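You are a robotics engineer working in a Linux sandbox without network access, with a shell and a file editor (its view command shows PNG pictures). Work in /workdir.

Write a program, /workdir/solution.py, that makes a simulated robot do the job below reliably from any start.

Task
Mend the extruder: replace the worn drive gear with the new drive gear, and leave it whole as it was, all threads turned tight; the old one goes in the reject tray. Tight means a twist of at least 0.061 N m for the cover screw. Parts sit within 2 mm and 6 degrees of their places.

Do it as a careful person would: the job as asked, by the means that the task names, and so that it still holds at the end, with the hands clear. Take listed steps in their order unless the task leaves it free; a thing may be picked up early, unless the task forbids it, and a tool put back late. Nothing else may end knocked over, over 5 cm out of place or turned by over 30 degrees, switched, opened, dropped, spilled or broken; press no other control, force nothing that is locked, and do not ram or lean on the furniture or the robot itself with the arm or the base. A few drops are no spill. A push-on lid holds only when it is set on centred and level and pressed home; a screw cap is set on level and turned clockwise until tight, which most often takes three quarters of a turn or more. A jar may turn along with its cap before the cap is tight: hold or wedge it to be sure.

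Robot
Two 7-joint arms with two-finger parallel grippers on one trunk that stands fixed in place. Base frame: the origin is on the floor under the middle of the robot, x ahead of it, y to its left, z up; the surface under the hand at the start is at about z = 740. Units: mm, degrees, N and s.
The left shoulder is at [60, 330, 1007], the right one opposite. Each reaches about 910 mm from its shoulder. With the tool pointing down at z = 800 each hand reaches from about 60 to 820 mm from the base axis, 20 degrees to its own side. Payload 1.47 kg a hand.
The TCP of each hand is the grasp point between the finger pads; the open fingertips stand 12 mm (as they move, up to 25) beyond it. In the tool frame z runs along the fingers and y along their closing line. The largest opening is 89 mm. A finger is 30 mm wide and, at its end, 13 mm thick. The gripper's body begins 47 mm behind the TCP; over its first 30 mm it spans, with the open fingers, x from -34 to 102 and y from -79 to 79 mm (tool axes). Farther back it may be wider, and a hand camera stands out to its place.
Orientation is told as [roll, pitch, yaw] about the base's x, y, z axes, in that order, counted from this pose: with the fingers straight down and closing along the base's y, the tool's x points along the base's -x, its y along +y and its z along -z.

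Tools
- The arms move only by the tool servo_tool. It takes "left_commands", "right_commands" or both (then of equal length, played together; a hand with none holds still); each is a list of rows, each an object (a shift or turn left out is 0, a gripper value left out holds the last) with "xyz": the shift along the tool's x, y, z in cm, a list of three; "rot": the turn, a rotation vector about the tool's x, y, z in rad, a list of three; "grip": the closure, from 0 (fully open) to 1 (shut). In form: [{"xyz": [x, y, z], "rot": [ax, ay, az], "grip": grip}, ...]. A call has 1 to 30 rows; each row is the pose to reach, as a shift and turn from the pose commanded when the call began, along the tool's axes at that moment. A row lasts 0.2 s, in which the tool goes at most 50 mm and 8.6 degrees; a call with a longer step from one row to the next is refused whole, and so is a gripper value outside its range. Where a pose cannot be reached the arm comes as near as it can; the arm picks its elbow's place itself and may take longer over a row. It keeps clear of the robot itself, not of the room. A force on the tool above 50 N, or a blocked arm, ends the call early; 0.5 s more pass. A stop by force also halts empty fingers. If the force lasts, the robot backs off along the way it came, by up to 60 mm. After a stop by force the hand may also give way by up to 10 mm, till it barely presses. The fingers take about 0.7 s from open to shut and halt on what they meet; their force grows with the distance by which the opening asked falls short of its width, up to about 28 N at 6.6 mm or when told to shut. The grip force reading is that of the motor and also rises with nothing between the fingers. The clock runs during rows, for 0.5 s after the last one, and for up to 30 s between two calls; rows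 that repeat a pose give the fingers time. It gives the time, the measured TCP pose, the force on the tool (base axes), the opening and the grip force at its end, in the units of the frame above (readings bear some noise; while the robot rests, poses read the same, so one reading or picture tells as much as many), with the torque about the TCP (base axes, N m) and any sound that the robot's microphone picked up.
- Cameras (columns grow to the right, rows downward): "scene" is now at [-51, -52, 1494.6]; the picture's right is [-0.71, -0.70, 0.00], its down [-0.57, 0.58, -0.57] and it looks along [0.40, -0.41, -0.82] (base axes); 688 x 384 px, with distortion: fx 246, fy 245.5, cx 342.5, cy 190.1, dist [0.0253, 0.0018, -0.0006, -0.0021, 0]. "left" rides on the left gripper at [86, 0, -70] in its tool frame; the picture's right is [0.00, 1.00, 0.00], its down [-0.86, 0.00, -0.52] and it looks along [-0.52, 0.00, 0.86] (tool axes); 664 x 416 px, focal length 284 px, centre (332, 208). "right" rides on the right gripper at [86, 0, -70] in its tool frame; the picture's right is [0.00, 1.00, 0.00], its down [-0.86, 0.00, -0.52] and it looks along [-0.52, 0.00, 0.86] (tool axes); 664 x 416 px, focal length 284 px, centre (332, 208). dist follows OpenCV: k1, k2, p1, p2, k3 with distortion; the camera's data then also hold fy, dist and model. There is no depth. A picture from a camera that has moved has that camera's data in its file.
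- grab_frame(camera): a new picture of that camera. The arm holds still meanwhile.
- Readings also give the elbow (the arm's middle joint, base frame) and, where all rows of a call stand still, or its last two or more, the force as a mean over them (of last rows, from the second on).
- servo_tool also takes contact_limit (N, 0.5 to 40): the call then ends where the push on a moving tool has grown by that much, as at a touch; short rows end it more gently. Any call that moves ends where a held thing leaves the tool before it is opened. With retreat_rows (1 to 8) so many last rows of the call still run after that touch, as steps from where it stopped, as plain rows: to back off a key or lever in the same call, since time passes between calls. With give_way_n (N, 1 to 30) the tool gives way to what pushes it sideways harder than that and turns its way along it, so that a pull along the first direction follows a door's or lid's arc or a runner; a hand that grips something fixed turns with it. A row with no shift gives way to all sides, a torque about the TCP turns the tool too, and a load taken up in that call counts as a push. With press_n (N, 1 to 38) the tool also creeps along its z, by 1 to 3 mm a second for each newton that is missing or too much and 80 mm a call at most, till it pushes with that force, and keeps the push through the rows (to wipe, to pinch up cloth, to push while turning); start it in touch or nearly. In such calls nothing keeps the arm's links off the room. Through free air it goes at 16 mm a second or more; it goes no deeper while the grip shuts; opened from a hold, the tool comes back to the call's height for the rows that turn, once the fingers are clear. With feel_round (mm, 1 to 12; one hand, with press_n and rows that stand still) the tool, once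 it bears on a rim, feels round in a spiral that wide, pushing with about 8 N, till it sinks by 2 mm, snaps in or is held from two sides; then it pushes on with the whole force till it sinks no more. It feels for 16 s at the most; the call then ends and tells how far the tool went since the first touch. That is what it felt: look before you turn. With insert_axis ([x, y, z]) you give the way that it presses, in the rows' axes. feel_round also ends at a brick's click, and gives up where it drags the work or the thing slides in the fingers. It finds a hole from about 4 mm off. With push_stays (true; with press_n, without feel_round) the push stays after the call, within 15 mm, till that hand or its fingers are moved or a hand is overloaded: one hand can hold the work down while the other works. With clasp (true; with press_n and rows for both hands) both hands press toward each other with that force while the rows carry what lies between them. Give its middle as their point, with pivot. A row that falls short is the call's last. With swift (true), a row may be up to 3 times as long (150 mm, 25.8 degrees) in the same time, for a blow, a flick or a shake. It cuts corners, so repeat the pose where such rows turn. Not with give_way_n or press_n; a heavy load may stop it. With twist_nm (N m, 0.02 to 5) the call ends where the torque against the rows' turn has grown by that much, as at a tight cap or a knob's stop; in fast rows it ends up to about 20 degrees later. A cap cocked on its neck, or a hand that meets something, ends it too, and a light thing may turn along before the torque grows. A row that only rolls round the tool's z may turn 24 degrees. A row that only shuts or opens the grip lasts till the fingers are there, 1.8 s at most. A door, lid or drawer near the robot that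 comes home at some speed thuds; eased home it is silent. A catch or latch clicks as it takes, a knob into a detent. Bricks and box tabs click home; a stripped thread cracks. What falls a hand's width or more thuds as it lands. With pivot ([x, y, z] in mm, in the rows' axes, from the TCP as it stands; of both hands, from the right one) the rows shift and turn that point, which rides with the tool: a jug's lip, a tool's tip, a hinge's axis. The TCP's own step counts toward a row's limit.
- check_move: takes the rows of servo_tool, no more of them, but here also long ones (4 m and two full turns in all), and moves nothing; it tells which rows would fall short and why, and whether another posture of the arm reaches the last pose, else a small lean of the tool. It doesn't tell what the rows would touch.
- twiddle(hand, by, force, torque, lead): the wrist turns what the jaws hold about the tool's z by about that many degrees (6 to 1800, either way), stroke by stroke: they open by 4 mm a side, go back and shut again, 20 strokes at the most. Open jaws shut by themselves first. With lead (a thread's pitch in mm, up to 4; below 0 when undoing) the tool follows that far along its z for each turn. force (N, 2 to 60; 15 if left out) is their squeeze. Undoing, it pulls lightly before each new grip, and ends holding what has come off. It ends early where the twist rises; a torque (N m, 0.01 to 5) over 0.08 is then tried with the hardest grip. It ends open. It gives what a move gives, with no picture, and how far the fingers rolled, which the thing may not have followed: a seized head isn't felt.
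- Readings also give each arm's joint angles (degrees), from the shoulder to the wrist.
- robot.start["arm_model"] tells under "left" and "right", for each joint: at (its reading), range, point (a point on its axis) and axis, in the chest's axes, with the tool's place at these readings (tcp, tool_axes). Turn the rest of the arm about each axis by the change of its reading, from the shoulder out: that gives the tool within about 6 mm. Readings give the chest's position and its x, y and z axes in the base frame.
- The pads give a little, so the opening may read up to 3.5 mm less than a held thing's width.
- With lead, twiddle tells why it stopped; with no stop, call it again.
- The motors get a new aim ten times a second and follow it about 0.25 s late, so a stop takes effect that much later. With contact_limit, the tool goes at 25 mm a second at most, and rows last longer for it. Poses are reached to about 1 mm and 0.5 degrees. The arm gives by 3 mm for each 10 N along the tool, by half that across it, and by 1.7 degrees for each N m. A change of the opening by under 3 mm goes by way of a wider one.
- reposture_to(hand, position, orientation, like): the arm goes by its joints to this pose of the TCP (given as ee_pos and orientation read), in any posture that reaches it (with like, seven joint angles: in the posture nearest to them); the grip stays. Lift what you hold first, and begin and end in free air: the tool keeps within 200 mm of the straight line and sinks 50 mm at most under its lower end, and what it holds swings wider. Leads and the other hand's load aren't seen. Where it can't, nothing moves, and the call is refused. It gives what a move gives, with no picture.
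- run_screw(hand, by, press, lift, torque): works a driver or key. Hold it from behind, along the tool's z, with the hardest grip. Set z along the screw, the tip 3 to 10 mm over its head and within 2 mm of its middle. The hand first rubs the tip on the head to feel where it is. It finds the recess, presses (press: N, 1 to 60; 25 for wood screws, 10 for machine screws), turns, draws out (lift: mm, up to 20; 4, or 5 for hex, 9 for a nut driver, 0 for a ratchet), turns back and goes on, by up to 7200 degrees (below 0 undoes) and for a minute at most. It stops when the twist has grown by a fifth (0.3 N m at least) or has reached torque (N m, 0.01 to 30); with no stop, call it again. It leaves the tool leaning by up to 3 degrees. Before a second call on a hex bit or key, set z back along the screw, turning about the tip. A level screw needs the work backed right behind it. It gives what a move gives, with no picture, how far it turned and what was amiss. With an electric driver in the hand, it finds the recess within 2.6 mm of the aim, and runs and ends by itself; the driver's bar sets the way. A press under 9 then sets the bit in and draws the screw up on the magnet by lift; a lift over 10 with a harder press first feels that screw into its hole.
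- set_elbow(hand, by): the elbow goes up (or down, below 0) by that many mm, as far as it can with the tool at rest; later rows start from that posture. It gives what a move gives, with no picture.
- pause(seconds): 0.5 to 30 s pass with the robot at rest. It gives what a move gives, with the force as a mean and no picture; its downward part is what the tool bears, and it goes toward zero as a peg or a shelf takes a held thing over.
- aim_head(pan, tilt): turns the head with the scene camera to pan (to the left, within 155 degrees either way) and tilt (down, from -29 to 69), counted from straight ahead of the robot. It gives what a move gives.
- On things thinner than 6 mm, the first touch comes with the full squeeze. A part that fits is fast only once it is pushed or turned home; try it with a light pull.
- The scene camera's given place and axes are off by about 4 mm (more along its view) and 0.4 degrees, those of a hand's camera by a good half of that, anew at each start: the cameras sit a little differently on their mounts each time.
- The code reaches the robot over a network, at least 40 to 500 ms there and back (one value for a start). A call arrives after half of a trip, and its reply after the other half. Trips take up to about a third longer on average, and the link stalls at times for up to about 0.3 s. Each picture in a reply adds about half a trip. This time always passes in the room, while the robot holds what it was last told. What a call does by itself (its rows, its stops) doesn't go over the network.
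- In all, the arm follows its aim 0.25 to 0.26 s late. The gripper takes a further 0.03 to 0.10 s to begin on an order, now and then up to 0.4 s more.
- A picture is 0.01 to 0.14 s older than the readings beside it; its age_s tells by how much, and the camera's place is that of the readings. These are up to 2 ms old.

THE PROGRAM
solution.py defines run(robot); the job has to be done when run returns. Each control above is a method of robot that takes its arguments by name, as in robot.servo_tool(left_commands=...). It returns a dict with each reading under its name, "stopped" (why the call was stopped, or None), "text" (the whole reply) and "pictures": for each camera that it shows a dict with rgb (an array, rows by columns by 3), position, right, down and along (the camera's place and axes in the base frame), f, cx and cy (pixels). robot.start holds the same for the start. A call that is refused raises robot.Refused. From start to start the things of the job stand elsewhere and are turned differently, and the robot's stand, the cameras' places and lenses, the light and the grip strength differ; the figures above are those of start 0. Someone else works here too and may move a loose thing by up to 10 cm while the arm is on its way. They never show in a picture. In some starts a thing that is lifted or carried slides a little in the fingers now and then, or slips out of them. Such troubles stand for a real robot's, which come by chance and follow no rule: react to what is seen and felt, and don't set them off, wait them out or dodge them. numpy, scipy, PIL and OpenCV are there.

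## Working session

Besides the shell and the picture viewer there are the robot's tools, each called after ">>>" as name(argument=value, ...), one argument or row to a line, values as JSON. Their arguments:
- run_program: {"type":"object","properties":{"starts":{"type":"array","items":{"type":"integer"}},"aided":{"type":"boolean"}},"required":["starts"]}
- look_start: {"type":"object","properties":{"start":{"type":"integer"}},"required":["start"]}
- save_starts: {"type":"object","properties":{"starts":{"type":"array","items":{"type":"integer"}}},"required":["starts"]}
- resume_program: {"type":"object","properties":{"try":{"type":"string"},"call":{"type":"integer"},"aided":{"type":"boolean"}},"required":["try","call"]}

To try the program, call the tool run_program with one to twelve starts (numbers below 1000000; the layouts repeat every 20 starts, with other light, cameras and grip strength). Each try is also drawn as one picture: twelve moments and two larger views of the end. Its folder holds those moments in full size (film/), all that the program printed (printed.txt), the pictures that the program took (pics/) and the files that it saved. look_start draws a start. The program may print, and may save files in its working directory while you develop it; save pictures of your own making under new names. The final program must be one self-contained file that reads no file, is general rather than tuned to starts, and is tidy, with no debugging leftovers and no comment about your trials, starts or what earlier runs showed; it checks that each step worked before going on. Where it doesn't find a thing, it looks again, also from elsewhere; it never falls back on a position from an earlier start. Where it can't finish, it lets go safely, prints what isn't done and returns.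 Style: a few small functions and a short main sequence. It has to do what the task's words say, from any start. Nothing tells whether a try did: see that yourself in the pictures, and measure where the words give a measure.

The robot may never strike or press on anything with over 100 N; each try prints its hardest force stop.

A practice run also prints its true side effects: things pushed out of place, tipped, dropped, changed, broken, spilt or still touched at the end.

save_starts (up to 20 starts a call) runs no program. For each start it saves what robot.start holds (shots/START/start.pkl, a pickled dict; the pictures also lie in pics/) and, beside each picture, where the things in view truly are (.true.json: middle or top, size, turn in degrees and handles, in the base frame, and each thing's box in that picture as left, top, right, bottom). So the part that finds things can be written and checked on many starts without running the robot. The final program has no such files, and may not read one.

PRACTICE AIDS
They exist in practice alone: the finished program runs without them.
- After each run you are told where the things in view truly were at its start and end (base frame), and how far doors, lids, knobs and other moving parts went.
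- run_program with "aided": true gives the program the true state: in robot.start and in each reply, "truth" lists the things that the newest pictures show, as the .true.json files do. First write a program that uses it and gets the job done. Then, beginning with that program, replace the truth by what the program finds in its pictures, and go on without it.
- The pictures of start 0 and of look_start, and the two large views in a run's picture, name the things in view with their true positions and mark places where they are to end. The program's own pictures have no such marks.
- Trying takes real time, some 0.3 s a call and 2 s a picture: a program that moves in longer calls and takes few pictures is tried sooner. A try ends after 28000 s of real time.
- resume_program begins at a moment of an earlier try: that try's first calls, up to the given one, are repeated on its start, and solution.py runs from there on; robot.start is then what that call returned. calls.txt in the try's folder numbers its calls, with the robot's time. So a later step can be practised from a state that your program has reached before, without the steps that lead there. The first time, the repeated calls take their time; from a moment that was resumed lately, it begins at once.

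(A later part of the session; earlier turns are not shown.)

```bash
cd /workdir && cat src/a_base.py src/b_vision.py
```

```text
"""Swap the extruder's worn drive gear for the new one.

Places of things and poses of hands are 4 x 4 frames in the base frame. A hand's heading points
to the camera's side of the gripper, and its fingers lean towards it. Units: mm, degrees, N.
"""
import contextlib
import itertools

import cv2
import numpy as np
from numpy.linalg import inv, norm
from scipy.optimize import minimize
from scipy.spatial.transform import Rotation


class Snag(Exception):
    """A step has not gone as planned."""


class NoWay(Snag):
    """Neither arm can go the way that a step needs."""


# ------------------------------------------------------------------ frames

def wrap(angle):
    return (angle + 180.0) % 360.0 - 180.0


def bearing(vector):
    return np.degrees(np.arctan2(vector[1], vector[0]))


def frame(x=0.0, y=0.0, z=0.0, yaw=0.0):
    c, s = np.cos(np.radians(yaw)), np.sin(np.radians(yaw))
    return np.array([[c, -s, 0, x], [s, c, 0, y], [0, 0, 1, z], [0, 0, 0, 1.0]])


def hand(x=0.0, y=0.0, z=0.0, heading=0.0, lean=0.0):
    c, s = np.cos(np.radians(lean)), np.sin(np.radians(lean))
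    return frame(x, y, z, heading) @ [[c, 0, s, 0], [0, -1, 0, 0], [s, 0, -c, 0], [0, 0, 0, 1]]


def tipped(by, height):
    """A turn about the y axis at the given height."""
    return frame(z=height) @ nudge(np.array([0, 0, 0, 0, by, 0]))


def nudge(change):
    """The frame of a shift and a rotation vector."""
    result = frame(*change[:3])
    result[:3, :3] = cv2.Rodrigues(np.radians(change[3:]).astype(float))[0]
    return result


def rotation_of(axes):
    return np.degrees(cv2.Rodrigues(axes[:3, :3].copy())[0][:, 0])


def between(start, goal, share):
    way = inv(start) @ goal
    return start @ nudge(np.r_[way[:3, 3], rotation_of(way)] * share)


def carry(place, points):
    return np.asarray(points, float) @ place[:3, :3].T + place[:3, 3]


def raised(pose, by):
    return frame(z=by) @ pose


def apart(one, other):
    return norm(one[:3, 3] - other[:3, 3])


def at_height(pose, z):
    return raised(pose, z - pose[2, 3])


def line(start, goal, step=40.0):
    """Poses from the start (left out) to the goal, in even steps."""
    count = int(max(apart(start, goal) / step, norm(rotation_of(inv(start) @ goal)) / 7.5)) + 1
    return [between(start, goal, k / count) for k in range(1, count + 1)]


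# ------------------------------------------------------------------ shapes

UNSEEN, TAN, GREY, RED, ORANGE, BRASS, BLUE, DULL = range(8)
PASSES_FOR = np.eye(8, dtype=bool)
PASSES_FOR[[TAN, GREY], DULL] = True


def outline(box, round_, spacing):
    """Points round a box or the cylinder in it, seen from above, with their outward normals."""
    middle, half = (box[1:4:2] + box[0:4:2]) / 2, (box[1:4:2] - box[0:4:2]) / 2
    if round_:
        angles = np.linspace(0, 2 * np.pi, max(8, int(2 * np.pi * half[0] / spacing)), endpoint=False)
        normals = np.c_[np.cos(angles), np.sin(angles)]
        return middle + half * normals, normals
    points, normals = [], []
    for normal in np.array([[1, 0], [0, 1], [-1, 0], [0, -1]]):
        along = half * np.abs(normal[::-1])
        ticks = np.linspace(-1, 1, 3 + int(2 * along.sum() / spacing))[1:-1]
        points.append(middle + half * normal + ticks[:, None] * along)
        normals.append(np.tile(normal, (len(ticks), 1)))
    return np.vstack(points), np.vstack(normals)


def lifted(points, z):
    return np.c_[points, np.broadcast_to(z, len(points))]


class Part:
    """An upright box (x0, x1, y0, y1, z0, z1) of one colour, or the cylinder that fills it.

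    `rims` are the heights of its sharp outlines; a part without a colour is a hole or a marking.
    """

    def __init__(self, box, colour=None, rims=(), round_=False):
        self.box, self.colour, self.rims, self.round = np.array(box, float), colour, rims, round_

    def skin(self, spacing):
        """Points on the top and the sides, kept off the edges; on a cylinder they lie a little inside."""
        inner = self.box + np.array([1, -1] * 3) * np.repeat(np.minimum(np.diff(self.box)[::2] / 4, 3), 2)
        ticks = [np.linspace(a, b, 2 + int((b - a) / spacing)) for a, b in inner.reshape(3, 2)]
        ring = outline(inner if self.round else self.box, self.round, spacing)[0]
        top = ring if self.round else np.array(list(itertools.product(*ticks[:2])))
        return np.vstack([lifted(top, self.box[5])] + [lifted(ring, z) for z in ticks[2]])

    def hides(self, points, eye, margin):
        """Which of the points lie behind the part, grown by the margin, as seen from the eye."""
        box, way = self.box + np.outer(margin, [-1, 1] * 3), eye - points + 1e-9
        ends = np.sort([(box[:, 0::2] - points) / way, (box[:, 1::2] - points) / way], axis=0)
        enter, leave = np.maximum(ends[0].max(1), 0), ends[1].min(1)
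        if self.round:
            off = points[:, :2] - (box[:, 0:4:2] + box[:, 1:4:2]) / 2
            nearest = np.clip(-(off * way[:, :2]).sum(1) / (way[:, :2] ** 2).sum(1), enter, leave)
            return (enter < leave) & (norm(off + nearest[:, None] * way[:, :2], axis=1) < (box[:, 1] - box[:, 0]) / 2)
        return enter < leave


def box_points(boxes, spacing):
    """Points on the faces of boxes."""
    points = []
    for box in np.array(boxes, float):
        grid = np.array(list(itertools.product(*[np.linspace(a, b, 2 + int((b - a) / spacing)) for a, b in box.reshape(3, 2)])))
        points.append(grid[np.any((grid == box[0::2]) | (grid == box[1::2]), axis=1)])
    return np.vstack(points)


def disc(x, y, radius, z0, z1, colour=None, rims=()):
    return Part((x - radius, x + radius, y - radius, y + radius, z0, z1), colour, rims, round_=True)


class Model:
    """How a thing looks: spots of known colour on it and round its foot, and points on its edges.

    `mark` tells the patch that gives it away: its colour, its height, its least and greatest area.
    `turn` is the angle after which it looks the same again; `slack` tells how it is free to shift and turn.
    """

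    def __init__(self, parts, spacing, mark=None, ground=TAN, turn=360, slack=(3, 3, 0, 0, 0, 3)):
        self.parts, self.spacing, self.mark, self.turn, self.slack = parts, spacing, mark, turn, slack
        self.solids = [part for part in parts if part.colour]
        foot = parts[0].box + np.array([-1, 1, -1, 1, 0, 0]) * spacing * 0.7
        groups = [(part.skin(spacing * (0.7 if part.colour == RED else 1)), part.colour) for part in self.solids]
        groups += [(lifted(outline(foot, parts[0].round, spacing)[0], foot[4]), ground)] if ground else []
        self.spots = np.vstack([points for points, _ in groups])
        self.colours = np.concatenate([np.full(len(points), colour) for points, colour in groups])
        rims = [(*outline(part.box, part.round, 1.5 if part.round else 2.5), z) for part in parts for z in part.rims]
        self.rims = np.vstack([lifted(points, z) for points, _, z in rims])
        self.normals = np.vstack([lifted(normals, 0) for _, normals, _ in rims])
        self.edges = self.rims - 0.15 * self.normals - [0, 0, 0.65]  # bevelled edges show a little inside and below

    def visible(self, points, eye):
        hidden = np.zeros(len(points), bool)
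        for part in self.solids:
            depth = np.minimum(points - part.box[0::2], part.box[1::2] - points).min(1)
            hidden |= part.hides(points, eye, np.where(depth > -0.6, -0.05, 0.8)) & ((depth < 1) | (not part.round))
        return ~hidden

    def distance(self, points):
        boxes = np.array([part.box for part in self.solids])
        gaps = np.maximum(boxes[:, 0::2] - points[:, None], points[:, None] - boxes[:, 1::2])
        return np.sqrt((np.maximum(gaps, 0) ** 2).sum(2).min())


def cover_parts(z):
    holes = [disc(x, 21, 2.4, z, z + 9, rims=[z + 9]) for x in (-14.3, 14.3)]
    return [Part((-21, 21, -26, 29, z, z + 9), GREY, [z, z + 9])] + holes


def gear_model(colour, band=(), slack=(3, 3, 0, 0, 0, 0)):
    parts = [disc(0, 0, 8, 0, 15, colour, [0, *band, 15]), disc(0, 0, 2.6, 0, 15, rims=[0, 15])]
    return Model(parts, 3.5, (colour, 12, 30, 700), None, 0, slack)


BODY = [Part((-59.6, 59.6, -49.6, 49.5, 0, 12), GREY, [12]),
        Part((-26, 26, -21, 21, 12, 52), GREY),
        Part((-21, 21, -26, 29, 52, 56), RED),
        Part((-21, 21, 13, 29, 56, 72), RED, [72]),
        Part((-21, 38, -26, -18.2, 56, 71.6), RED, [71.6])]
SCREW_HEAD = disc(0, 21, 4.25, 81, 86, GREY, [86])
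CLOSED = Model(BODY + cover_parts(72) + [SCREW_HEAD], 11, (RED, 62, 60, 4000))
OPENED = Model(BODY + [disc(0, 21, 2.6, 56, 72, rims=[72])], 11, (RED, 62, 60, 5000))
COVER = Model(cover_parts(0), 6)
NEW_GEAR, WORN_GEAR = gear_model(BRASS), gear_model(DULL)
ASKEW = (2, 2, 2, 5, 5, 0)
STRAY_GEARS = {"new gear": [gear_model(BRASS, (), ASKEW)] * 2,
               "worn gear": [gear_model(DULL, (), ASKEW), gear_model(DULL, (5, 11.3), ASKEW)]}
TRAY = Model([Part((-45, 45, -35, 35, 0, 22), ORANGE, [22])], 9, (ORANGE, 15, 1200, 12000), turn=180)
DRIVER = Model([disc(0, 0, 11, 0, 52, GREY), disc(0, 0, 12, 52, 120, BLUE, [120])], 8, (BLUE, 100, 100, 3000), turn=0)
BARE = Model([Part((-55, 55, -45, 45, -1, 0), TAN, [0])], 2.5, ground=None)
BOARD_HALF = np.array([160, 350])
BOARD = Model([Part((-160, 160, -350, 350, -8, 0), TAN, [0])], 30, ground=GREY, turn=180)
POST, LEAFLET = [disc(28, -110, 15, 0, 20, GREY, [20])], [Part((185 + 0.35 * z, 500, -600, 600, z, z + 66), GREY) for z in (0, 66, 132, 198)]
FIXTURES = Model(POST + LEAFLET, 200)


# ------------------------------------------------------------------ seeing

def tip_reach(opening):
    """How far the fingertips stand beyond the TCP."""
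    return np.interp(opening, [0, 8, 18, 27, 40, 53, 71, 89], [24.3, 24.9, 25.3, 25.1, 24.2, 22.2, 18.6, 12.3])


def finger_boxes(opening):
    half, tip = opening / 2, tip_reach(opening)
    one = [(-9, 9, half, half + 7, tip - 20, tip), (-15, 15, half, half + 13, tip - 60, tip - 18),
           (-18, 18, half + 3, half + 26, tip - 75, tip - 45)]
    return np.array(one + [(x0, x1, -y1, -y0, z0, z1) for x0, x1, y0, y1, z0, z1 in one])


CAMERA = np.array([[0, -0.8557, -0.5175, 85.7], [1, 0, 0, 0], [0, -0.5175, 0.8557, -70], [0, 0, 0, 1]])


def board_grid(spacing, inset):
    ticks = [np.arange(inset - half, half - inset, spacing) for half in BOARD_HALF]
    return np.stack(np.meshgrid(*ticks, 0), -1).reshape(-1, 3)


class View:
    """A hand camera's picture, its pixels sorted by colour; the board serves as the colour standard."""

    def __init__(self, picture, mount, opening, board, inset=15):
        self.image = picture["rgb"].astype(np.float32)
        self.focal, self.centre = picture["f"], np.array([picture["cx"], picture["cy"]])
        self.given = np.eye(4)
        self.given[:3] = np.array([picture[key] for key in ("right", "down", "along", "position")]).T
        self.camera = self.given @ mount
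        self.free = np.pad(np.ones(np.array(self.image.shape[:2]) - 6, np.uint8), 3)
        self.colours = self.free
        self.blank(self.given @ inv(CAMERA), finger_boxes(opening))
        self.sort_colours(board, inset)

    def blank(self, place, boxes):
        """Leave out what lies behind these boxes."""
        for box in boxes:
            corners = self.project(carry(place, box_points([box + [-1, 1, -1, 1, -1, 1]], 1000)))
            cv2.fillConvexPoly(self.free, cv2.convexHull(corners.round().astype(np.int32)), 0)
        self.colours = self.colours * self.free

    def project(self, points, camera=None):
        local = carry(inv(self.camera if camera is None else camera), points)
        return self.centre + self.focal * local[..., :2] / np.maximum(local[..., 2:], 1)

    def pick(self, layer, pixels):
        pixels = np.clip(pixels + 0.5, 0, np.array(layer.shape[1::-1]) - 1).astype(int)
        return layer[pixels[..., 1], pixels[..., 0]]

    def sample(self, layer, points):
        return self.pick(layer, self.project(points))

    def cast(self, pixel, z):
        """The point at a given height that a pixel shows, and the size of the pixel there."""
        ray = self.camera[:3, :3] @ np.r_[(pixel - self.centre) / self.focal, 1]
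        depth = (z - self.camera[2, 3]) / min(ray[2], -0.01)
        return self.camera[:3, 3] + depth * ray, depth / self.focal

    def sort_colours(self, board, inset):
        red, green, blue = np.log(cv2.GaussianBlur(self.image, (0, 0), 0.7) + 8).transpose(2, 0, 1)
        tones = np.dstack([red - green, green - blue, (red + green + blue) / 3])
        grid = carry(board, board_grid(4, inset))
        samples = self.sample(tones, grid)[self.sample(self.free, grid) > 0]
        redder, yellower, lighter = (tones - np.median(samples if len(samples) else tones.reshape(-1, 3), 0)).transpose(2, 0, 1)
        rules = {RED: (redder > 0.3) & (yellower < 0.15 * redder),
                 BRASS: (yellower > np.where(lighter > 0.45, -0.03, 0.14)) & (yellower > 1.7 * redder),
                 ORANGE: redder > 0.2,
                 BLUE: (redder < -0.35) & (yellower < -0.35),
                 TAN: (redder + yellower > -0.11) & (lighter < 0.45)}
        self.colours = self.free * np.select(list(rules.values()), list(rules), GREY).astype(np.uint8)
        self.tones = tones
        self.smooth = cv2.dilate(np.abs(lighter - cv2.GaussianBlur(lighter, (0, 0), 2.5)), np.ones((5, 5))) < 0.06

    def thin(self):
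        """Keep no more than is needed to tell where the board is bare."""
        self.image = self.tones = None

    def patches(self, colour, level, height):
        """Each patch of a colour as the place of a thing that shows it at that height, and its area."""
        _, _, stats, middles = cv2.connectedComponentsWithStats((self.colours == colour).astype(np.uint8))
        for pixels, middle in zip(stats[1:, cv2.CC_STAT_AREA], middles[1:]):
            point, size = self.cast(middle, level + height)
            yield frame(*point[:2], level), pixels * size ** 2

    def bare(self, points):
        """Whether there is nothing but the smooth board at these points."""
        return np.mean(self.sample(self.colours, points) == TAN) > 0.998 and self.sample(self.smooth, points).all()

    def specks(self):
        """The pixels round which there is something small to be seen."""
        mask = cv2.erode(self.free, np.ones((13, 13)))
        found = cv2.goodFeaturesToTrack(self.tones[..., 2].copy(), 120, 0.001, 8, mask=mask, blockSize=15)
        return [] if found is None else found[:, 0]

    def shades(self, place, points):
        """The brightness on a sheet of points, as a picture."""
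        pixels = self.project(carry(place, points)).astype(np.float32)
        return cv2.remap(self.tones, pixels, None, cv2.INTER_LINEAR)[..., 2].copy()

    def usable(self, model, place):
        eye = carry(inv(place), self.camera[:3, 3])
        return model.visible(model.rims, eye) & (self.sample(self.free, carry(place, model.edges)) > 0)

    def trace(self, model, place, chosen):
        """The chosen points of the model's edges as pixels, and the directions along and across the edges."""
        points = model.edges[chosen]
        pixels = self.project(carry(place, points))
        along = self.project(carry(place, points + 0.1 * np.cross(model.normals[chosen], [0, 0, 1]))) - pixels
        along /= norm(along, axis=1, keepdims=True)
        return pixels, along, along[:, ::-1] * [-1, 1]

    def find_edges(self, model, place, reach):
        """Points on the model's edges, where the picture has them, and the edges' normals there."""
        usable = self.usable(model, place)
        points, (pixels, along, across) = model.edges[usable], self.trace(model, place, usable)
        if not len(points):
            return points, pixels, across
        ticks = np.arange(-reach - 1, reach + 1.01, 0.25)
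        rungs = [pixels[:, None] + ticks[:, None] * across[:, None] + k * along[:, None] for k in (-0.8, 0, 0.8)]
        profile = sum(cv2.remap(self.image, rung.astype(np.float32), None, cv2.INTER_CUBIC) for rung in rungs) / 3
        slope, ticks = norm(profile[:, 4:] - profile[:, :-4], axis=2), ticks[3:-3]
        before, here, after = slope[:, :-2], slope[:, 1:-1], slope[:, 2:]
        strength = ((here > before) & (here >= after)) * here * np.exp(-0.5 * (ticks / reach) ** 2)
        offsets = ticks + 0.125 * (before - after) / np.minimum(before - 2 * here + after, -1e-6)
        offset, found = offsets[np.arange(len(points)), strength.argmax(1)], strength.max(1) > 5
        return points[found], (pixels + offset[:, None] * across)[found], across[found]


def likeness(views, model, place, shifts=np.zeros((1, 3))):
    """How well the colours bear out the thing at this place, at most 1; one figure for each shift of it."""
    right, seen, expected = 0, 0, 0
    for view in views:
        visible = model.visible(model.spots, carry(inv(place), view.camera[:3, 3]))
        wanted = model.colours[visible]
        groups = (wanted[:, None] == np.unique(model.colours)).astype(np.float32)
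        found = view.sample(view.colours, carry(place, model.spots[visible]) + shifts[:, None])
        right, seen = right + PASSES_FOR[found, wanted] @ groups, seen + (found != UNSEEN) @ groups
        expected = expected + groups.sum(0) / len(views)
    return np.prod((right + 0.1) / np.maximum(seen + 0.1, 0.35 * expected), axis=1) ** (1 / len(expected))


def sharpness(views, model, place, shifts=np.zeros((1, 3))):
    """How clearly the pictures show the thing's edges at this place, at most 1; one figure for each shift of it."""
    marks = []
    for view in views:
        visible = model.visible(model.rims, carry(inv(place), view.camera[:3, 3]))
        pixels = view.project(carry(place, model.edges[visible]) + shifts[:, None])
        along, across = (norm(view.pick(view.tones, pixels + 1.4 * way) - view.pick(view.tones, pixels - 1.4 * way), axis=2)
                         for way in view.trace(model, place, visible)[1:])
        free = view.pick(view.free, pixels)
        marks.append((free * across / (across + along + 0.04)).sum(1) / np.maximum(free.sum(1), 0.7 * visible.sum() + 1))
    return np.mean(marks, axis=0)


def grid(reach, step):
    ticks = np.arange(-(reach // step), reach // step + 1) * step
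    return np.stack(np.meshgrid(ticks, ticks, 0), -1).reshape(-1, 3)


def recognise(views, model, guesses, admit):
    """Out of rough guesses of a place, the admitted one that edges and colours bear out best, made exact, and its mark."""
    shifts, rough, exact = grid(7.5, 1.5), [], []
    for place in guesses:
        if likeness(views, model, place, shifts[::7]).max() > 0.4:
            marks = sharpness(views, model, place, shifts) * likeness(views, model, place, shifts)
            rough.append((frame(*shifts[marks.argmax()]) @ place, marks.max()))
    for place in itertools.islice(filter(admit, (place for place, _ in sorted(rough, key=lambda match: -match[1]))), 20):
        place, _, support = fit(views, model, [place] * len(views), model.slack)
        exact += [(place, support * (sharpness(views, model, place) * likeness(views, model, place))[0])] * admit(place)
    return max(exact, key=lambda match: match[1], default=(None, 0.0))


def sheet(x0, x1, y0, y1, z):
    return np.stack(np.meshgrid(np.arange(x0, x1, 1.25), np.arange(y0, y1, 1.25), z), -1)[:, :, 0]


LETTERED = sheet(-19, 19, -24, 6, 9)


def find_cover(views, lettering, arounds):
    """The place of the cover, however it leans, by its lettering, and its mark. Searches level with each given place."""
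    def scores(place, points=LETTERED):
        return np.mean([cv2.matchTemplate(view.shades(place, points), lettering, cv2.TM_CCOEFF_NORMED) for view in views], axis=0)

    area, weights, rough, exact = sheet(-150, 150, -150, 150, 9), np.repeat([1, 3], 3), [], []
    for place in (around @ frame(yaw=yaw) for around in arounds for yaw in range(0, 360, 10)):
        _, score, _, (column, row) = cv2.minMaxLoc(scores(place, area))
        rough.append((place @ frame(*(area[row, column] - LETTERED[0, 0])), score))
    best, _ = max(rough, key=lambda match: match[1])
    for place in (best, best @ frame(1, -22, 0, 180)):
        found = minimize(lambda change: -scores(place @ nudge(change * weights))[0, 0], np.zeros(6), method="Powell", tol=0.002)
        place, _, support = fit(views, COVER, [place @ nudge(found.x * weights)] * len(views), (2, 2, 2, 4, 4, 2))
        exact.append((place, -found.fun * np.sqrt(support) * (found.fun < -0.7)))
    return max(exact, key=lambda match: match[1])


def search(views, model, around, reach, step, turn):
    """The best match on a level grid of places round a given one, and its likeness."""
    shifts = grid(reach, step)
    turn_step = np.degrees(step / model.parts[0].box[1:4:2].max()) * 1.3
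    count = int(min(turn, model.turn / 2) / turn_step + 0.5)
    places = [around @ frame(yaw=k * turn_step) for k in range(-count, count + 1)]
    scores = np.array([likeness(views, model, place, shifts) for place in places])
    turns, moves = np.nonzero(scores >= scores.max() - 1e-6)
    return frame(*shifts[moves].mean(0)) @ places[turns[len(turns) // 2]], scores.max()


def hunt(views, model, board, margin=15):
    """The best match of the thing anywhere on the board, and its likeness."""
    colour, height, least, most = model.mark
    seeds = [place for view in views for place, area in view.patches(colour, board[2, 3], height)
             if least < area < most and np.all(np.abs(carry(inv(board), place[:3, 3])[:2]) < BOARD_HALF + margin)]
    seeds = [seed for k, seed in enumerate(seeds) if all(apart(seed, other) > model.spacing for other in seeds[:k])]
    matches = [search(views, model, seed, 4 * model.spacing, model.spacing, 180) for seed in seeds]
    matches = [search(views, model, place, model.spacing, model.spacing / 4, 12) for place, _ in matches]
    return max(matches, key=lambda match: match[1], default=(None, 0.0))


def fit(views, model, guesses, slack, mount_slack=np.zeros(6)):
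    """Lay the model's edges on those in the pictures, within the slack of each shift and turn.

    Takes a guess of the place for each picture. Returns the place, the correction of the camera's
    mount, and the share of the edges that the worst picture bears out.
    """
    slack, cameras = np.r_[slack, mount_slack], [view.camera for view in views]
    loose, change, first = np.diag(slack)[slack > 0], np.zeros(np.count_nonzero(slack)), guesses[0]

    def solution(change):
        return first @ nudge((change @ loose)[:6]), nudge((change @ loose)[6:])

    def misfits(change):
        place, mount = solution(change)
        return [((view.project(carry(place, points), camera @ mount) - pixels) * across).sum(1)
                for view, camera, (points, pixels, across) in zip(views, cameras, edges)]

    for reach in (3, 3, 2, 2, 1.5):
        edges = [view.find_edges(model, guess, reach) for view, guess in zip(views, guesses)]
        for tolerance in (4 * reach, reach, reach / 4, reach / 4):
            misfit = np.concatenate(misfits(change))
            slopes = np.array([np.concatenate(misfits(change + 0.01 * unit)) - misfit for unit in np.eye(len(change))]) / 0.01
            weighted = slopes / (1 + (misfit / tolerance) ** 2)
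            change -= np.linalg.solve(weighted @ slopes.T + np.eye(len(change)), weighted @ misfit + change)
        place, mount = solution(change)
        guesses = [camera @ inv(camera @ mount) @ place for camera in cameras]
    return place, mount, min(np.sum(np.abs(part) < 0.8) / max(view.usable(model, guess).sum(), 15)
                             for view, guess, part in zip(views, guesses, misfits(change)))


def pinpoint(view, model, around):
    """The exact place of a thing that is about at a given one, and whether the picture bears it out."""
    rough, _ = search([view], model, around, 12, min(3, model.spacing / 3), 6)
    guesses = [around, rough] + [frame(x, y) @ rough for x, y in itertools.product((-1.5, 1.5), repeat=2)]
    place, _, support = max((fit([view], model, [guess], model.slack) for guess in guesses), key=lambda result: result[2])
    return place, support > (0.25 if model.turn else 0.65) and likeness([view], model, place)[0] > 0.72
```

```bash
cd /workdir && cat src/c_arm.py src/d_bench.py
```

```text
# ------------------------------------------------------------------ the arms

HOVER = 1085.0
HAND_BODY = [(-36, 36, -62, 62, -150, -47), (36, 104, -28, 28, -110, -47), (-48, 48, -48, 48, -260, -150)]


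def hand_points(opening):
    half, tip = opening / 2, tip_reach(opening)
    fingers = [(-15, 15, -half - 13, half + 13, tip - 45, tip), (-18, 18, -half - 35, half + 35, -77, tip - 45)]
    return np.vstack([box_points(fingers, 10), box_points(HAND_BODY, 24)])


class Arm:
    """One arm with its newest readings, in the frame of its camera's data."""

    def __init__(self, robot, side, rest):
        self.robot, self.side, self.rest = robot, side, rest
        self.model = {key: np.array(value, float) for key, value in robot.start["arm_model"][side].items()}
        self.chest = frame(*robot.start["chest position"])
        self.shoulder = carry(self.chest, self.model["point"][0])
        self.mount, self.calibrated, self.offsets = np.eye(4), False, [np.zeros(3)]
        self.reply, self.sounds = None, ""
        self.note(robot.start)

    def note(self, reply):
        self.sounds += (reply is not self.reply and reply.get("heard")) or ""
        self.reply, self.opening = reply, reply[self.side + "_width"]
        self.joints = np.array(reply[self.side + "_joint angles"], float)
        self.pose = frame(*(reply[self.side + "_ee_pos"] + np.mean(self.offsets[-6:], axis=0)))
        self.pose[:3, :3] = Rotation.from_euler("xyz", reply[self.side + "_orientation"], degrees=True).as_matrix() * [-1, 1, -1]
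        self.aim, self.force = self.pose, reply[self.side + "_contact_force"]
        return reply["stopped"]

    def picture(self):
        picture = self.robot.grab_frame(camera=self.side)["pictures"][self.side]
        self.offsets.append(picture["position"] - self.pose[:3, :3] @ CAMERA[:3, 3] - self.reply[self.side + "_ee_pos"])
        slack = inv(self.pose) @ self.aim
        self.note(self.reply)
        self.aim = self.pose @ slack
        return picture

    def call(self, control, **arguments):
        """Work a control of the robot. Returns why the arm was stopped, or None."""
        try:
            return self.note(getattr(self.robot, control)(**arguments))
        except self.robot.Refused as refusal:
            raise Snag(f"the {self.side} arm has refused: {refusal}") from refusal

    def servo(self, rows, **options):
        return self.call("servo_tool", **{self.side + "_commands": rows}, **options)

    def glide(self, goal, step, **options):
        """Go along a straight line. Returns why the arm was stopped, or None."""
        path = line(self.aim, goal, step)
        while path:
            part, path = path[:22], path[22:]
            shifts = [inv(self.aim) @ pose for pose in part + part[-1:] * (0 if path else 2)]
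            stopped = self.servo([{"xyz": (shift[:3, 3] / 10).tolist(), "rot": np.radians(rotation_of(shift)).tolist()}
                                  for shift in shifts], **options)
            if stopped or apart(self.pose, part[-1]) > 6 + step / 2:
                return stopped or "it fell short"
            self.aim = between(part[-1], self.pose, 0.35)
        return None

    def move(self, goal, step=40.0):
        stopped = self.glide(goal, step)
        if stopped:
            raise Snag(f"the {self.side} arm was stopped: {stopped}")

    def settle(self, goal):
        for _ in range(4):
            self.move(goal, step=10)
            if apart(self.pose, goal) < 0.7:
                break

    def feel(self, goal, force=3.0, step=2.0):
        """Go slowly towards the goal, until something is met. Returns how far above the goal that was."""
        return self.pose[2, 3] - goal[2, 3] if self.glide(goal, step, contact_limit=force) else 0.0

    def press(self, force, shift=(0, 0, 0), **options):
        """Push straight down, and keep the push while the hand shifts."""
        shifts = np.linspace(0, 1, 6 + int(norm(shift) / 2))[:, None] * (shift @ self.pose[:3, :3])
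        return self.servo([{"xyz": (row / 10).tolist()} for row in shifts], press_n=force,
                          insert_axis=(-self.pose[2, :3]).tolist(), **options)

    def open(self, opening):
        if abs(opening - self.opening) > 1 or opening == 0:
            slack = inv(self.pose) @ self.aim
            self.servo([{"grip": float(1 - opening / 89)}])
            self.aim = self.pose @ slack

    def shut(self):
        self.open(0)

    def twiddle(self, **options):
        return self.call("twiddle", hand=self.side, force=15, **options)

    def azimuth(self, place):
        return bearing(place[:3, 3] - self.shoulder)

    def hover(self, pose):
        """The pose, drawn up and towards the shoulder to where the arm may swing freely."""
        out = (carry(pose, [0, 0, -247]) - self.shoulder)[:2]
        return at_height(frame(*(out * min(0, 500 / norm(out) - 1))) @ pose, HOVER)

    def rise(self, height):
        if self.pose[2, 3] < height - 3:
            self.move(at_height(self.aim, height))

    def swing(self, pose, joints):
        """Go to a pose by way of the hovering height, taking on the given posture there."""
        if self.pose[2, 3] < HOVER - 30:
            self.move(self.hover(self.aim))
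        self.reposture(self.hover(pose), joints)
        if apart(self.hover(pose), pose) > 1:
            self.move(pose)

    def straighten(self):
        """Hover with the elbow upright."""
        self.swing(self.hover(self.aim), next(self.postures(self.aim)))

    def reposture(self, pose, joints, splits=2):
        """Go to a pose by the joints; where the robot finds no way, go by the posture halfway there."""
        angles = Rotation.from_matrix(pose[:3, :3] * [-1, 1, -1]).as_euler("xyz", degrees=True)
        try:
            self.call("reposture_to", hand=self.side, position=pose[:3, 3].tolist(), orientation=angles.tolist(),
                      like=joints.tolist())
        except Snag:
            if not splits:
                raise
            halfway = (self.joints + joints) / 2
            self.reposture(self.hover(self.links(halfway)[0]), halfway, splits - 1)
            self.reposture(pose, joints, splits - 1)
        if apart(self.pose, pose) > 15:
            raise Snag(f"the {self.side} arm was stopped: {self.reply['stopped']}")

    def links(self, joints):
        """The tool's frame, and the axis of each joint and a point on it."""
        turn, shift, axes, points = np.eye(3), self.chest[:3, 3], [], []
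        for point, axis, angle in zip(self.model["point"], self.model["axis"], np.radians(joints - self.model["at"])):
            axes.append(turn @ axis)
            points.append(turn @ point + shift)
            turn = turn @ cv2.Rodrigues(axis * angle)[0]
            shift = points[-1] - turn @ point
        tool = frame(*(turn @ self.model["tcp"] + shift))
        tool[:3, :3] = turn @ self.model["tool_axes"].T
        return tool, np.array(axes), np.array(points)

    def bones(self, joints):
        """Points along the forearm and the hand."""
        tool, _, points = self.links(joints)
        return np.vstack([np.linspace(points[3], points[4], 4), np.linspace(points[6], tool[:3, 3], 3)])

    def rehearse(self, joints, route):
        """Follow a route in thought, with the least motion of the joints.

        Yields the joint angles and how easy the posture is (1 easy, below 0 impossible).
        """
        for start, goal in zip([self.links(joints)[0]] + route, route):
            for pose in line(start, goal) + [goal]:
                tool, axes, points = self.links(joints)
                rates = np.vstack([np.cross(axes, tool[:3, 3] - points).T / 300, axes.T])
                error = np.r_[(pose - tool)[:3, 3] / 300, np.radians(rotation_of(pose @ inv(tool)))]
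                joints = joints + np.degrees(rates.T @ np.linalg.solve(rates @ rates.T + 1e-4 * np.eye(6), error))
                room = min((joints - self.model["range"][:, 0]).min(), (self.model["range"][:, 1] - joints).min())
                agility = np.sqrt(abs(np.linalg.eigvalsh(rates @ rates.T)[0]))
                yield joints, min((room - 4) / 16, (agility - 0.1) / 0.1, (points[3, 2] - 1080) / 50)

    def postures(self, pose):
        """Joint angles for the hovering pose over a pose, with the elbow swung more and more to a side."""
        azimuth = self.azimuth(pose)
        mirror, roll = self.model["axis"][0, 2], wrap(azimuth - bearing(pose[:, 1]) - 90)
        for swivel in (0, 25, -25, 50, -50):
            for turn in [roll] + [roll - 360 * np.sign(roll)] * int(abs(roll) > 150):
                upright = np.array([mirror * azimuth - swivel, 5, swivel, 95, 0, 90, mirror * turn])
                yield list(self.rehearse(upright, [self.hover(pose)]))[-1][0]


# ------------------------------------------------------------------ the workbench

OVER = 160.0
KIT = ["extruder", "tray", "driver", "new gear"]
LOOKOUTS = [("left", 380, 230), ("right", 380, -170), ("right", 430, 20), ("right", 300, -260), ("left", 300, 300)]


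class Bench:
    """The two arms, and what is known of the things in front of them.

    Things are known by name: `places` has those that stand by themselves, `mounted` those that sit on
    the extruder, and `lost` those that have to be looked for. The working arm may have a part in a
    `hold`; `grip` is then the measured pose of the hand on that part.
    """

    def __init__(self, robot):
        self.arms = {"right": Arm(robot, "right", hand(330, -480, HOVER, -30)),
                     "left": Arm(robot, "left", hand(330, 320, HOVER, -10))}
        self.arm, self.hold, self.grip, self.lettering = self.arms["right"], None, None, None
        self.board = frame(470, -30, 748)
        self.models = {"extruder": CLOSED, "tray": TRAY, "new gear": NEW_GEAR, "driver": DRIVER}
        self.places, self.mounted, self.lost = {}, {"screw", "cover", "worn gear"}, set(self.models)
        self.models |= {"cover": COVER, "worn gear": WORN_GEAR}
        self.views, self.tried, self.dice, self.retrying = [], [], np.random.default_rng(0), False

    @property
    def level(self):
        return self.board[2, 3]

    @property
    def holding(self):
        return self.hold is not None and abs(self.arm.opening - self.hold.width) < 2.5

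    def over(self, pose):
        return at_height(pose, self.level + OVER)

    def other(self, arm):
        return next(other for other in self.arms.values() if other is not arm)

    def look(self):
        for view in self.views[:-3]:
            view.thin()
        self.views.append(View(self.arm.picture(), self.arm.mount, self.arm.opening, self.board))
        return self.views[-1]

    def record(self, name, place=None, mounted=False, lost=False):
        """Note where a part is now; without a place, it is in the hand or on the extruder."""
        self.places.pop(name, None)
        if place is not None:
            self.places[name] = place
        self.mounted = self.mounted | {name} if mounted else self.mounted - {name}
        self.lost = self.lost | {name} if lost else self.lost - {name}
        self.models["extruder"] = CLOSED if "cover" in self.mounted else OPENED

    # -------------------------------------------------------------- planning

    def clearance(self, pose, points, ignore=()):
        points = carry(pose, points)
        things = [(FIXTURES, self.board)] + [(self.models[name], place) for name, place in self.places.items()
                                            if name not in ignore and apart(place, pose) < 330]
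        return min(model.distance(carry(inv(place), points)) for model, place in things)

    def haul(self, start, goal, points, floor=0, ignore=()):
        """The lowest clear way from one pose to another, not under the floor; None if there is none."""
        poses, heights = [start] + line(start, goal, 25), [self.level + z for z in (66, 96, 134, 175) if z > floor]
        lowest = [next((z for z in heights if self.clearance(at_height(pose, z), points, ignore) > 11), None) for pose in poses]
        if None in lowest:
            return None
        route = []
        for z, legs in itertools.groupby(range(len(poses) - 1), lambda k: max(lowest[k:k + 2])):
            legs = list(legs)
            route += [at_height(poses[legs[0]], z), at_height(poses[legs[-1] + 1], z)]
        return route

    def ease(self, arm, joints, route, partner, enough=-np.inf):
        """How well a posture suits a route, at most 1; it keeps off the other arm and the left wall."""
        wall = max(385, self.board[1, 3] + BOARD_HALF[1] + 65)

        def room(joints, wall):
            bones = arm.bones(joints)
            return min((wall - bones[:, 1].max()) / 10, (norm(bones[:, None] - partner, axis=2).min() - 170) / 40)

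        way_in = np.linspace(arm.joints, joints, 7)[1:]
        ease = min(1, *[room(step, max(wall, arm.bones(arm.joints)[:, 1].max() + 6)) for step in way_in])
        for step, posture in arm.rehearse(joints, route):
            ease = min(ease, posture, room(step, wall))
            if ease <= enough:
                break
        return ease

    def easiest(self, choices, resting=True):
        """The easiest out of (arm, plan, route) choices, the earlier preferred, with the posture to begin in."""
        best, most = None, 0.0
        for arm, plan, route in choices:
            other = self.other(arm)
            partner = other.bones(next(other.postures(other.rest)) if resting else other.joints)
            for joints in arm.postures(route[0]):
                ease = self.ease(arm, joints, route, partner, most + 0.05)
                if ease > most + 0.05:
                    best, most = (arm, plan, route, joints), ease
                if most > 0.9:
                    return best
        if best is None:
            raise NoWay("no arm has a clear way there")
        return best

    def visit(self, arm, poses):
        """Send one arm to the easiest of these poses."""
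        arm.rise(self.level + OVER)
        _, pose, _, joints = self.easiest(((arm, pose, [pose]) for pose in poses), resting=False)
        self.arm = arm
        arm.swing(pose, joints)

    def stow(self, arm):
        if apart(arm.pose, arm.rest) > 15:
            self.visit(arm, [arm.rest])

    def begin(self, plans, route_of):
        """Pick an arm and a plan, and bring the open hand to the start of the plan's route."""
        if self.retrying:
            plans = [plans[k] for k in self.dice.permutation(len(plans))]
        routes = ((arm, plan, route_of(arm, plan)) for arm in (self.arm, self.other(self.arm)) for plan in plans)
        arm, plan, route, joints = self.easiest(choice for choice in routes if choice[2])
        self.stow(self.other(arm))
        self.arm = arm
        arm.rise(self.level + OVER)
        arm.open(89)
        if not arm.calibrated:
            self.calibrate(arm)
            return self.begin(plans, route_of)
        arm.swing(route[0], joints)
        return plan

    # -------------------------------------------------------------- finding things

    def lookouts(self):
        """Pictures of the board from one lookout after the other."""
        for side, x, y in LOOKOUTS:
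            arm = self.arms[side]
            if self.views:
                self.stow(self.other(arm))
            self.visit(arm, [hand(x, y, HOVER, heading, 31) for heading in (0, -20, 20)])
            arm.open(89)
            yield arm.picture(), arm.mount, arm.opening

    def survey(self):
        """Find the board, and those of the things that stand on it from the start which are lost."""
        pictures, names = [], [name for name in KIT if name in self.lost]
        self.arms["left"].straighten()
        for picture in self.lookouts():
            pictures.append(picture)
            if len(pictures) < 2:
                continue
            views = [View(*picture, self.board, inset=70) for picture in pictures]
            board, _ = search(views, BOARD, self.board, 270, 30, 15)
            board, score = search(views, BOARD, board, 30, 6, 4)
            if score > 0.75:
                self.board, self.views = board, [View(*picture, board) for picture in pictures]
                if all([self.spot(self.views, name) for name in names]):
                    return
        for name in self.lost & {"extruder", "tray"}:
            raise Snag(f"the {name} is not to be seen")

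    def spot(self, views, name):
        """Look for a thing all over the board. Returns whether it is there."""
        place, score = hunt(views, self.models[name], self.board)
        if score > 0.5:
            self.places[name] = place
            self.lost.discard(name)
        return score > 0.5

    def track(self, name, view=None):
        """Measure a thing anew from where the hand is. Returns how far it was from where it was expected."""
        view, model, before = view or self.look(), self.models[name], self.places[name]
        place, seen = pinpoint(view, model, before)
        if not seen and name in KIT and self.spot([view], name):
            place, seen = pinpoint(view, model, self.places[name])
        if not seen:
            self.lost.add(name)
            raise Snag(f"the {name} is not where it was")
        self.places[name] = place
        turned = np.radians(norm(rotation_of(inv(before) @ place))) if model.turn else 0
        return apart(before, place) + model.parts[0].box[1] * turned

    def calibrate(self, arm):
        """Learn how the camera sits on the hand, from the extruder as seen from four sides."""
        model, views, guesses = self.models["extruder"], [], []
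        for side, lean in ((0, 0), (-90, 40), (90, 40), (155, 0)):
            middle = self.places["extruder"][:3, 3]
            azimuth = arm.azimuth(self.places["extruder"])
            self.visit(arm, [self.over(frame(*middle, azimuth) @ hand(-back, 0, 0, heading, lean * share))
                             for share in (1, 0.7, 0.3) for back in (0, 60) for heading in (side, side * 0.75)])
            views.append(self.look())
            if self.track("extruder", views[-1]) > 22 and guesses:
                raise Snag("the extruder has been moved")
            guesses.append(fit(views[-1:], model, [self.places["extruder"]], (3, 3, 3, 0, 0, 3))[0])
        place, mount, support = fit(views, model, guesses, (3, 3, 3, 0, 0, 3), (3, 3, 3, 0.3, 0.3, 0.3))
        if support < 0.5:
            raise Snag("the pictures of the extruder disagree")
        arm.mount, arm.calibrated = arm.mount @ mount, True
        if self.lettering is None:
            self.lettering = np.mean([view.shades(view.camera @ inv(view.camera @ mount) @ raised(place, 72), LETTERED)
                                      for view in views], axis=0)
        rise = place[2, 3] - self.level
        self.board = raised(self.board, rise)
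        self.places = {name: raised(other, rise) for name, other in self.places.items()} | {"extruder": place}
```

```bash
cd /workdir && sed -n 1,330p src/e_job.py
```

```text
# ------------------------------------------------------------------ handling the parts

SEATS = {"cover": frame(z=72), "worn gear": frame(z=56), "new gear": frame(z=56)}
BOXES = {"cover": (-21, 21, -26, 29, -7, 14), "worn gear": (-8, 8, -8, 8, 0, 15), "new gear": (-8, 8, -8, 8, 0, 15)}
LYING, TEETERING = tipped(90, 8) @ frame(z=-7.5), tipped(28, 10.4) @ frame(z=-7.5)
TURNS = [frame(yaw=yaw) for yaw in (0, -45, 45, -90, 90, -135, 135, 180)]


class Hold:
    """A way to carry a part: the hand's pose on it, its width between the fingers, and how it is set down on the flat."""

    def __init__(self, name, grip, width, opening, stance=np.eye(4)):
        self.name, self.grip, self.width, self.opening, self.stance = name, grip, width, opening, stance
        self.box = np.array(BOXES[name], float)

    def points(self, grip):
        return np.vstack([hand_points(self.opening), carry(inv(grip), box_points([self.box], 10))])


def by_corner(x, z, lean, corner=-15):
    """The pose of a leaning hand with a corner of its fingertips at a point; the corner at +15 is on the camera's side."""
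    return hand(x, 0, z, 0, lean) @ frame(-corner, 0, -25.2)


def gear_holds(name):
    """Leaning holds whose fingertips dip their corners into the gap between the lever and the block."""
    holds = []
    for heading, lean in ((90, 45), (-90, 30), (90, 38), (-90, 22)):
        sin, cos = np.sin(np.radians(lean)), np.cos(np.radians(lean))
        depth = 24.3 * sin * cos
        behind = (18.3 if heading > 0 else 13) - 3.5 - depth * sin / cos
        holds.append(Hold(name, frame(yaw=heading) @ by_corner(-behind, 16 - depth, lean), 16, 27))
    return holds


def steep_holds(name, lying):
    """Holds from above on a loose gear, some of which reach no farther than the gear does."""
    grips = [by_corner(-15, 2.5, 0), by_corner(-5, 2.5, 0), by_corner(-5, 9.5, -15)]
    if lying:
        return [Hold(name, inv(LYING) @ frame(yaw=heading) @ grip, 15.5, 27, LYING) for grip in grips for heading in (90, -90, 0, 180)]
    return [Hold(name, grip, 16, 27) for grip in grips]


def righting_holds(name):
    """Holds on one end of a lying gear, with which it can be set down so that it tips onto the other."""
    return [Hold(name, end @ by_corner(7, 13, 45, 15) @ frame(yaw=180), 16, 27, TEETERING @ end)
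            for end in (frame(), inv(LYING) @ frame(yaw=180) @ LYING)]


COVER_HOLDS = [Hold("cover", hand(0, 6, 25.5, heading), 42, 56) for heading in (90, -90)]
ASKEW_COVER_HOLDS = (
    [Hold("cover", hand(0, y, z, heading), 42, 56) for z in (25.5, 28.5) for y in (6, -11, 14) for heading in (90, -90)]
    + [Hold("cover", hand(x, 1.5, z, heading), 55, 68) for z in (24, 27) for x in (0, -9, 9) for heading in (0, 180)])


def close_in(bench, name, offset, opening):
    """Bring the hand from over a thing to just above a pose on it. Returns False if the thing has moved.

    A lost part has just been measured from two sides, and is taken to be there.
    """
    arm, watch = bench.arm, name not in bench.lost
    if watch and bench.track(name) > 15:
        return False
    arm.move(bench.over(bench.places[name] @ offset))
    arm.open(opening)
    place = bench.places[name]
    arm.move(raised(place @ offset, 24))
    if watch and bench.track(name) > 4:
        return False
    if name == "extruder":
        bench.places[name] = place
    return True


def reach(bench, name, plans, route_of):
    """Bring a hand to just above a thing, following it if it is moved.

    Each plan begins with the hand's pose on the thing and its opening. Returns the plan that was taken.
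    """
    for _ in range(4):
        plan = bench.begin(plans, route_of)
        if close_in(bench, name, *plan[:2]):
            return plan
    raise Snag(f"the {name} does not keep still")


def standoff(arm, pose):
    """A pose beside the given one, from which the camera sees past the load."""
    return min((frame(*(frame(yaw=bearing(pose[:, 0]))[:2, :2] @ shift)) @ pose for shift in ([-55, 0], [0, 62], [0, -62])),
               key=lambda beside: abs(norm(carry(beside, [0, 0, -247])[:2] - arm.shoulder[:2]) - 420))


def fetch(bench, holds, target, berths):
    """Pick up a part in a hold that suits one of its berths on the target (on the board, if None). Returns that berth."""
    def room(offset, hold):
        start, points = bench.places[source] @ offset, hand_points(hold.opening)
        return min(bench.clearance(raised(start, z), points, [name, source]) for z in (0, 8)), carry(start, points)[:, 2].min()

    def route_of(arm, plan):
        offset, _, hold, berth = plan
        start, points = bench.places[source] @ offset, hold.points(hold.grip)
        goal = bench.places.get(target, np.eye(4)) @ berth @ hold.stance @ hold.grip
        if min(bench.clearance(raised(goal, z), points, [name, target]) for z in (0, 20)) < 5:
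            return None
        stops = [start, standoff(arm, goal), goal] if target == "extruder" else [start, goal]
        ways = [bench.haul(a, b, points, ignore=[name]) for a, b in zip(stops, stops[1:])]
        return all(ways) and [bench.over(start), start] + sum(ways, []) + [goal]

    name, source, turns = holds[0].name, holds[0].name, [frame()]
    if name in bench.mounted:
        source, turns = "extruder", [SEATS[name]]
    elif name != "cover" and bench.places[name][2, 2] > 0.9:
        bench.places[name], turns = frame(*bench.places[name][:3, 3], bearing(bench.places["extruder"][:, 0])), TURNS
    grips = [(turn @ hold.grip, hold, *room(turn @ hold.grip, hold)) for turn in turns for hold in holds]
    margin = 0.5 if bench.retrying or name in bench.lost else 7
    plans = [(offset, hold.opening, hold, berth) for berth in berths for offset, hold, gap, lowest in grips
             if gap > margin and lowest > bench.level + 0.5]
    offset, _, hold, berth = reach(bench, source, plans, route_of)
    pick_up(bench, hold, bench.places[source] @ offset)
    return berth


def pick_up(bench, hold, pose):
    arm, mounted = bench.arm, hold.name in bench.mounted
    arm.settle(raised(pose, 21))
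    if arm.feel(pose, force=4, step=3) > 1.5:
        raise Snag(f"the fingers have met something over the {hold.name}")
    arm.shut()
    bench.hold, bench.grip, pose = hold, hold.grip @ frame(*carry(inv(pose), arm.pose[:3, 3]) * [1, 0, 1]), arm.pose
    bench.record(hold.name)
    check_hold(bench)
    if arm.glide(raised(pose, 8), 1.5, contact_limit=8) and bench.holding and mounted:
        arm.move(pose, step=2)
        release(bench, mounted=True)
        bench.mounted |= {"screw"} if hold.name == "cover" else set()
        raise Snag(f"the {hold.name} does not come off")
    check_hold(bench)
    arm.move(raised(pose, 22) if mounted else back_off(bench), step=5)


def back_off(bench):
    """The nearby pose of the hand that leaves it and its load the most room to rise."""
    poses, points = [raised(frame(*shift) @ bench.arm.aim, 14) for shift in grid(15, 15)], bench.hold.points(bench.grip)
    return max(poses, key=lambda pose: min(15, *[bench.clearance(raised(pose, z), points) for z in (0, 20, 40)])
               - 0.01 * apart(pose, bench.arm.aim))


def check_hold(bench):
    if not bench.holding:
        raise Snag(f"the {bench.hold.name} is not between the fingers")


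def tote(bench, place, floor=0):
    """Carry the load to over a place, as low as the things on the way allow."""
    arm = bench.arm
    way = bench.haul(arm.aim, place @ bench.grip, bench.hold.points(bench.grip), floor)
    if not way:
        raise Snag(f"there is no clear way for the {bench.hold.name}")
    for pose in way:
        check_hold(bench)
        if apart(pose, arm.aim) > 2 or norm(rotation_of(inv(pose) @ arm.aim)) > 1:
            arm.move(pose, step=25)
    check_hold(bench)


def look_past(bench):
    """Measure how the load sits in the fingers. Returns the picture, with the load left out."""
    view, model, held = bench.look(), bench.models[bench.hold.name], bench.arm.pose @ inv(bench.grip)
    fits = [fit([view], model, [held @ frame(0, y, 0)], (0.5, 2, 1, 2, 0.3, 0.3)) for y in (0, -2, 2, -4, 4)]
    place, _, _ = max(fits, key=lambda result: result[2])
    bench.grip = inv(place) @ bench.arm.pose
    view.blank(place, [bench.hold.box])
    return view


def lower(bench, berth):
    """Lower the load onto a flat berth. Returns how far above it the load has met something."""
    pose = berth @ bench.hold.stance @ bench.grip
    bench.arm.move(raised(pose, 20), step=20)
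    return bench.arm.feel(raised(pose, -6), force=3, step=2.5) - 6


def release(bench, place=None, mounted=False, lost=False):
    """Let go of the load, lift the hand off it, and see that it stands at the place, if one is given."""
    arm, hold = bench.arm, bench.hold
    check_hold(bench)
    arm.open(hold.opening)
    bench.hold = None
    bench.record(hold.name, place, mounted, lost or hold.stance is LYING)
    arm.move(raised(arm.aim, 30), step=10)
    withdraw(bench)
    if not mounted and hold.name not in bench.lost:
        bench.track(hold.name)


def withdraw(bench):
    """Lift the empty hand off the work and open it wide."""
    bench.arm.rise(bench.level + OVER)
    bench.arm.open(89)


def bare_spots(bench, name, near, yaw):
    """Some places for a part that the newest pictures show to be bare and smooth board, the handiest first."""
    spots = [frame(*point, yaw) for point in carry(bench.board, board_grid(25, 60))]
    spots.sort(key=lambda spot: apart(spot, near) + 0.5 * norm(spot[:2, 3] - [420, 0]))
    found, size = [], 1 if name == "cover" else 0.6
    for spot in spots:
        points = carry(spot, BARE.spots * size)
        view = next((view for view in reversed(bench.views) if view.sample(view.free, points).all()), None)
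        if view and view.bare(points) and bench.clearance(spot, BARE.edges * size) > 20:
            found += [spot] * all(apart(spot, other) > 50 for other in found + bench.tried)
    return found[:6]


def park(bench, berth):
    """Put the load down on the board."""
    name = bench.hold.name
    tote(bench, berth @ bench.hold.stance)
    if lower(bench, berth) > 3 and name == "cover":
        bench.tried.append(berth)
        raise Snag(f"the {name} has met something on the board")
    release(bench, berth)


def set_aside(bench, holds):
    """Move a part from where it is to a bare spot on the board."""
    name = holds[0].name
    near = bench.places.get(name, bench.places["extruder"])
    spots = [spot for yaw in (bearing(near[:, 1]) - 90, bearing(bench.board[:, 1])) for spot in bare_spots(bench, name, near, yaw)]
    turns = TURNS[::7] if name == "cover" else TURNS
    park(bench, fetch(bench, holds, None, [spot @ turn for turn in turns for spot in spots[:6]]))


def line_up(bench):
    """Hold the load just above its seat on the extruder. Returns the hand's pose for the seat."""
    arm, seat = bench.arm, SEATS[bench.hold.name]
    for _ in range(4):
        tote(bench, standoff(arm, bench.places["extruder"] @ seat @ bench.grip) @ inv(bench.grip), floor=100)
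        if bench.track("extruder", look_past(bench)) > 15:
            continue
        tote(bench, bench.places["extruder"] @ seat, floor=100)
        arm.move(raised(bench.places["extruder"] @ seat @ bench.grip, 22), step=15)
        if bench.track("extruder", look_past(bench)) < 4:
            pose = bench.places["extruder"] @ seat @ bench.grip
            arm.settle(raised(pose, 17))
            return pose
    raise Snag("the extruder does not keep still")


def seat_load(bench):
    """Lower the load over its pins, feeling for them if it lands on top. Returns how far it is from home."""
    arm, pose = bench.arm, line_up(bench)
    if not arm.feel(raised(pose, -3.5), force=3, step=1.5):
        raise Snag(f"the {bench.hold.name} has missed the extruder")
    check_hold(bench)
    arm.press(7)
    if arm.pose[2, 3] - pose[2, 3] > 2.5:
        arm.press(10, feel_round=3)
    return abs(arm.pose[2, 3] - pose[2, 3])


def point_at(bench, name, spot):
    """Bring the shut fingertips to just above a spot on a thing. Returns the hand's pose on the spot."""
    def route_of(arm, plan):
        pose = bench.places[name] @ plan[0]
        return bench.clearance(pose, hand_points(0), {name} - {"extruder"}) > 0.5 and [bench.over(pose), pose]

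    tips = [frame(yaw=heading) @ by_corner(0, -0.5, lean) for heading, lean in ((-90, 30), (90, 45), (-90, 22), (90, 30))]
    tips += [turn @ by_corner(-5, -0.5, 0) for turn in TURNS if name != "extruder"]
    offset, _ = reach(bench, name, [(inv(bench.places[name]) @ spot @ tip, 0) for tip in tips], route_of)
    bench.arm.settle(raised(bench.places[name] @ offset, 18))
    return bench.places[name] @ offset


# ------------------------------------------------------------------ parts that have got away

SUPPORTS = [("extruder", (23, 29), 56), ("extruder", (60, 50), 12), ("tray", (45, 35), 4), ("board", BOARD_HALF, 0)]


def support_under(bench, point_at_height):
    """The name of the surface that a thing rests on, and the thing's foot; takes where it would be at any height."""
    for name, half, height in SUPPORTS:
        point = point_at_height(bench.level + height)
        if np.all(np.abs(carry(inv(bench.places.get(name, bench.board)), point)[:2]) < half):
            return name, frame(*point[:2], bench.level + height)
    return "table", frame(*point_at_height(bench.level - 8)[:2], bench.level - 8)


def find_gear(bench, name, views, near):
    """The place of a gear round a given one, standing or lying, and its mark."""
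    def admit(place):
        """On the board, the dull gear can only be where the board was once bare."""
        points = carry(place, WORN_GEAR.spots)
        if name == "new gear" or support_under(bench, lambda z: points.mean(0))[0] in ("extruder", "tray"):
            return True
        return any(view.bare(points) for view in bench.views)

    feet = [bench.places["extruder"] @ frame(z=z) for z in (56, 60, 64, 68)]
    feet += [support_under(bench, lambda z: view.cast(pixel, z + 11)[0])[1] for view in views for pixel in view.specks()]
    feet = [foot for foot in feet if norm((foot - near)[:2, 3]) < 150]
    guesses = [feet, [foot @ frame(yaw=yaw) @ LYING for foot in feet for yaw in range(0, 180, 20)]]
    return max((recognise(views, *kind, admit) for kind in zip(STRAY_GEARS[name], guesses)), key=lambda match: match[1])


def peer(bench, place, side):
    """A slanting picture of a place, from one side of the arm."""
    def route_of(arm, plan):
        return [bench.over(frame(*place[:3, 3], arm.azimuth(place)) @ plan)]

    bench.begin([hand(-back, 0, 0, side * turn, lean) for lean in (0, 15, 30) for back in (0, 50) for turn in (90, 60)], route_of)
    return bench.look()


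def examine(bench, name, near):
    """The best match of a part round a place, as seen from two sides, and its mark."""
    views = [peer(bench, near, side) for side in (-1, 1)]
    if name == "cover":
        return find_cover(views, bench.lettering, [frame(*near[:2, 3], bench.level + z) for z in (0, 4, 8, 12, 16, 72, 76, 80)])
    return find_gear(bench, name, views, near)


def seek(bench, name):
    """Look for a part, first where it was lost and then all over the board. Returns its place."""
    near = bench.places.get(name, bench.board)
    sweep = [bench.board @ frame(x, y) for x in (-85, 85) for y in range(-280, 281, 140)]
    for spot in [near] + sorted(sweep, key=lambda spot: apart(spot, near)):
        with contextlib.suppress(Snag):
            place, mark = examine(bench, name, spot)
```

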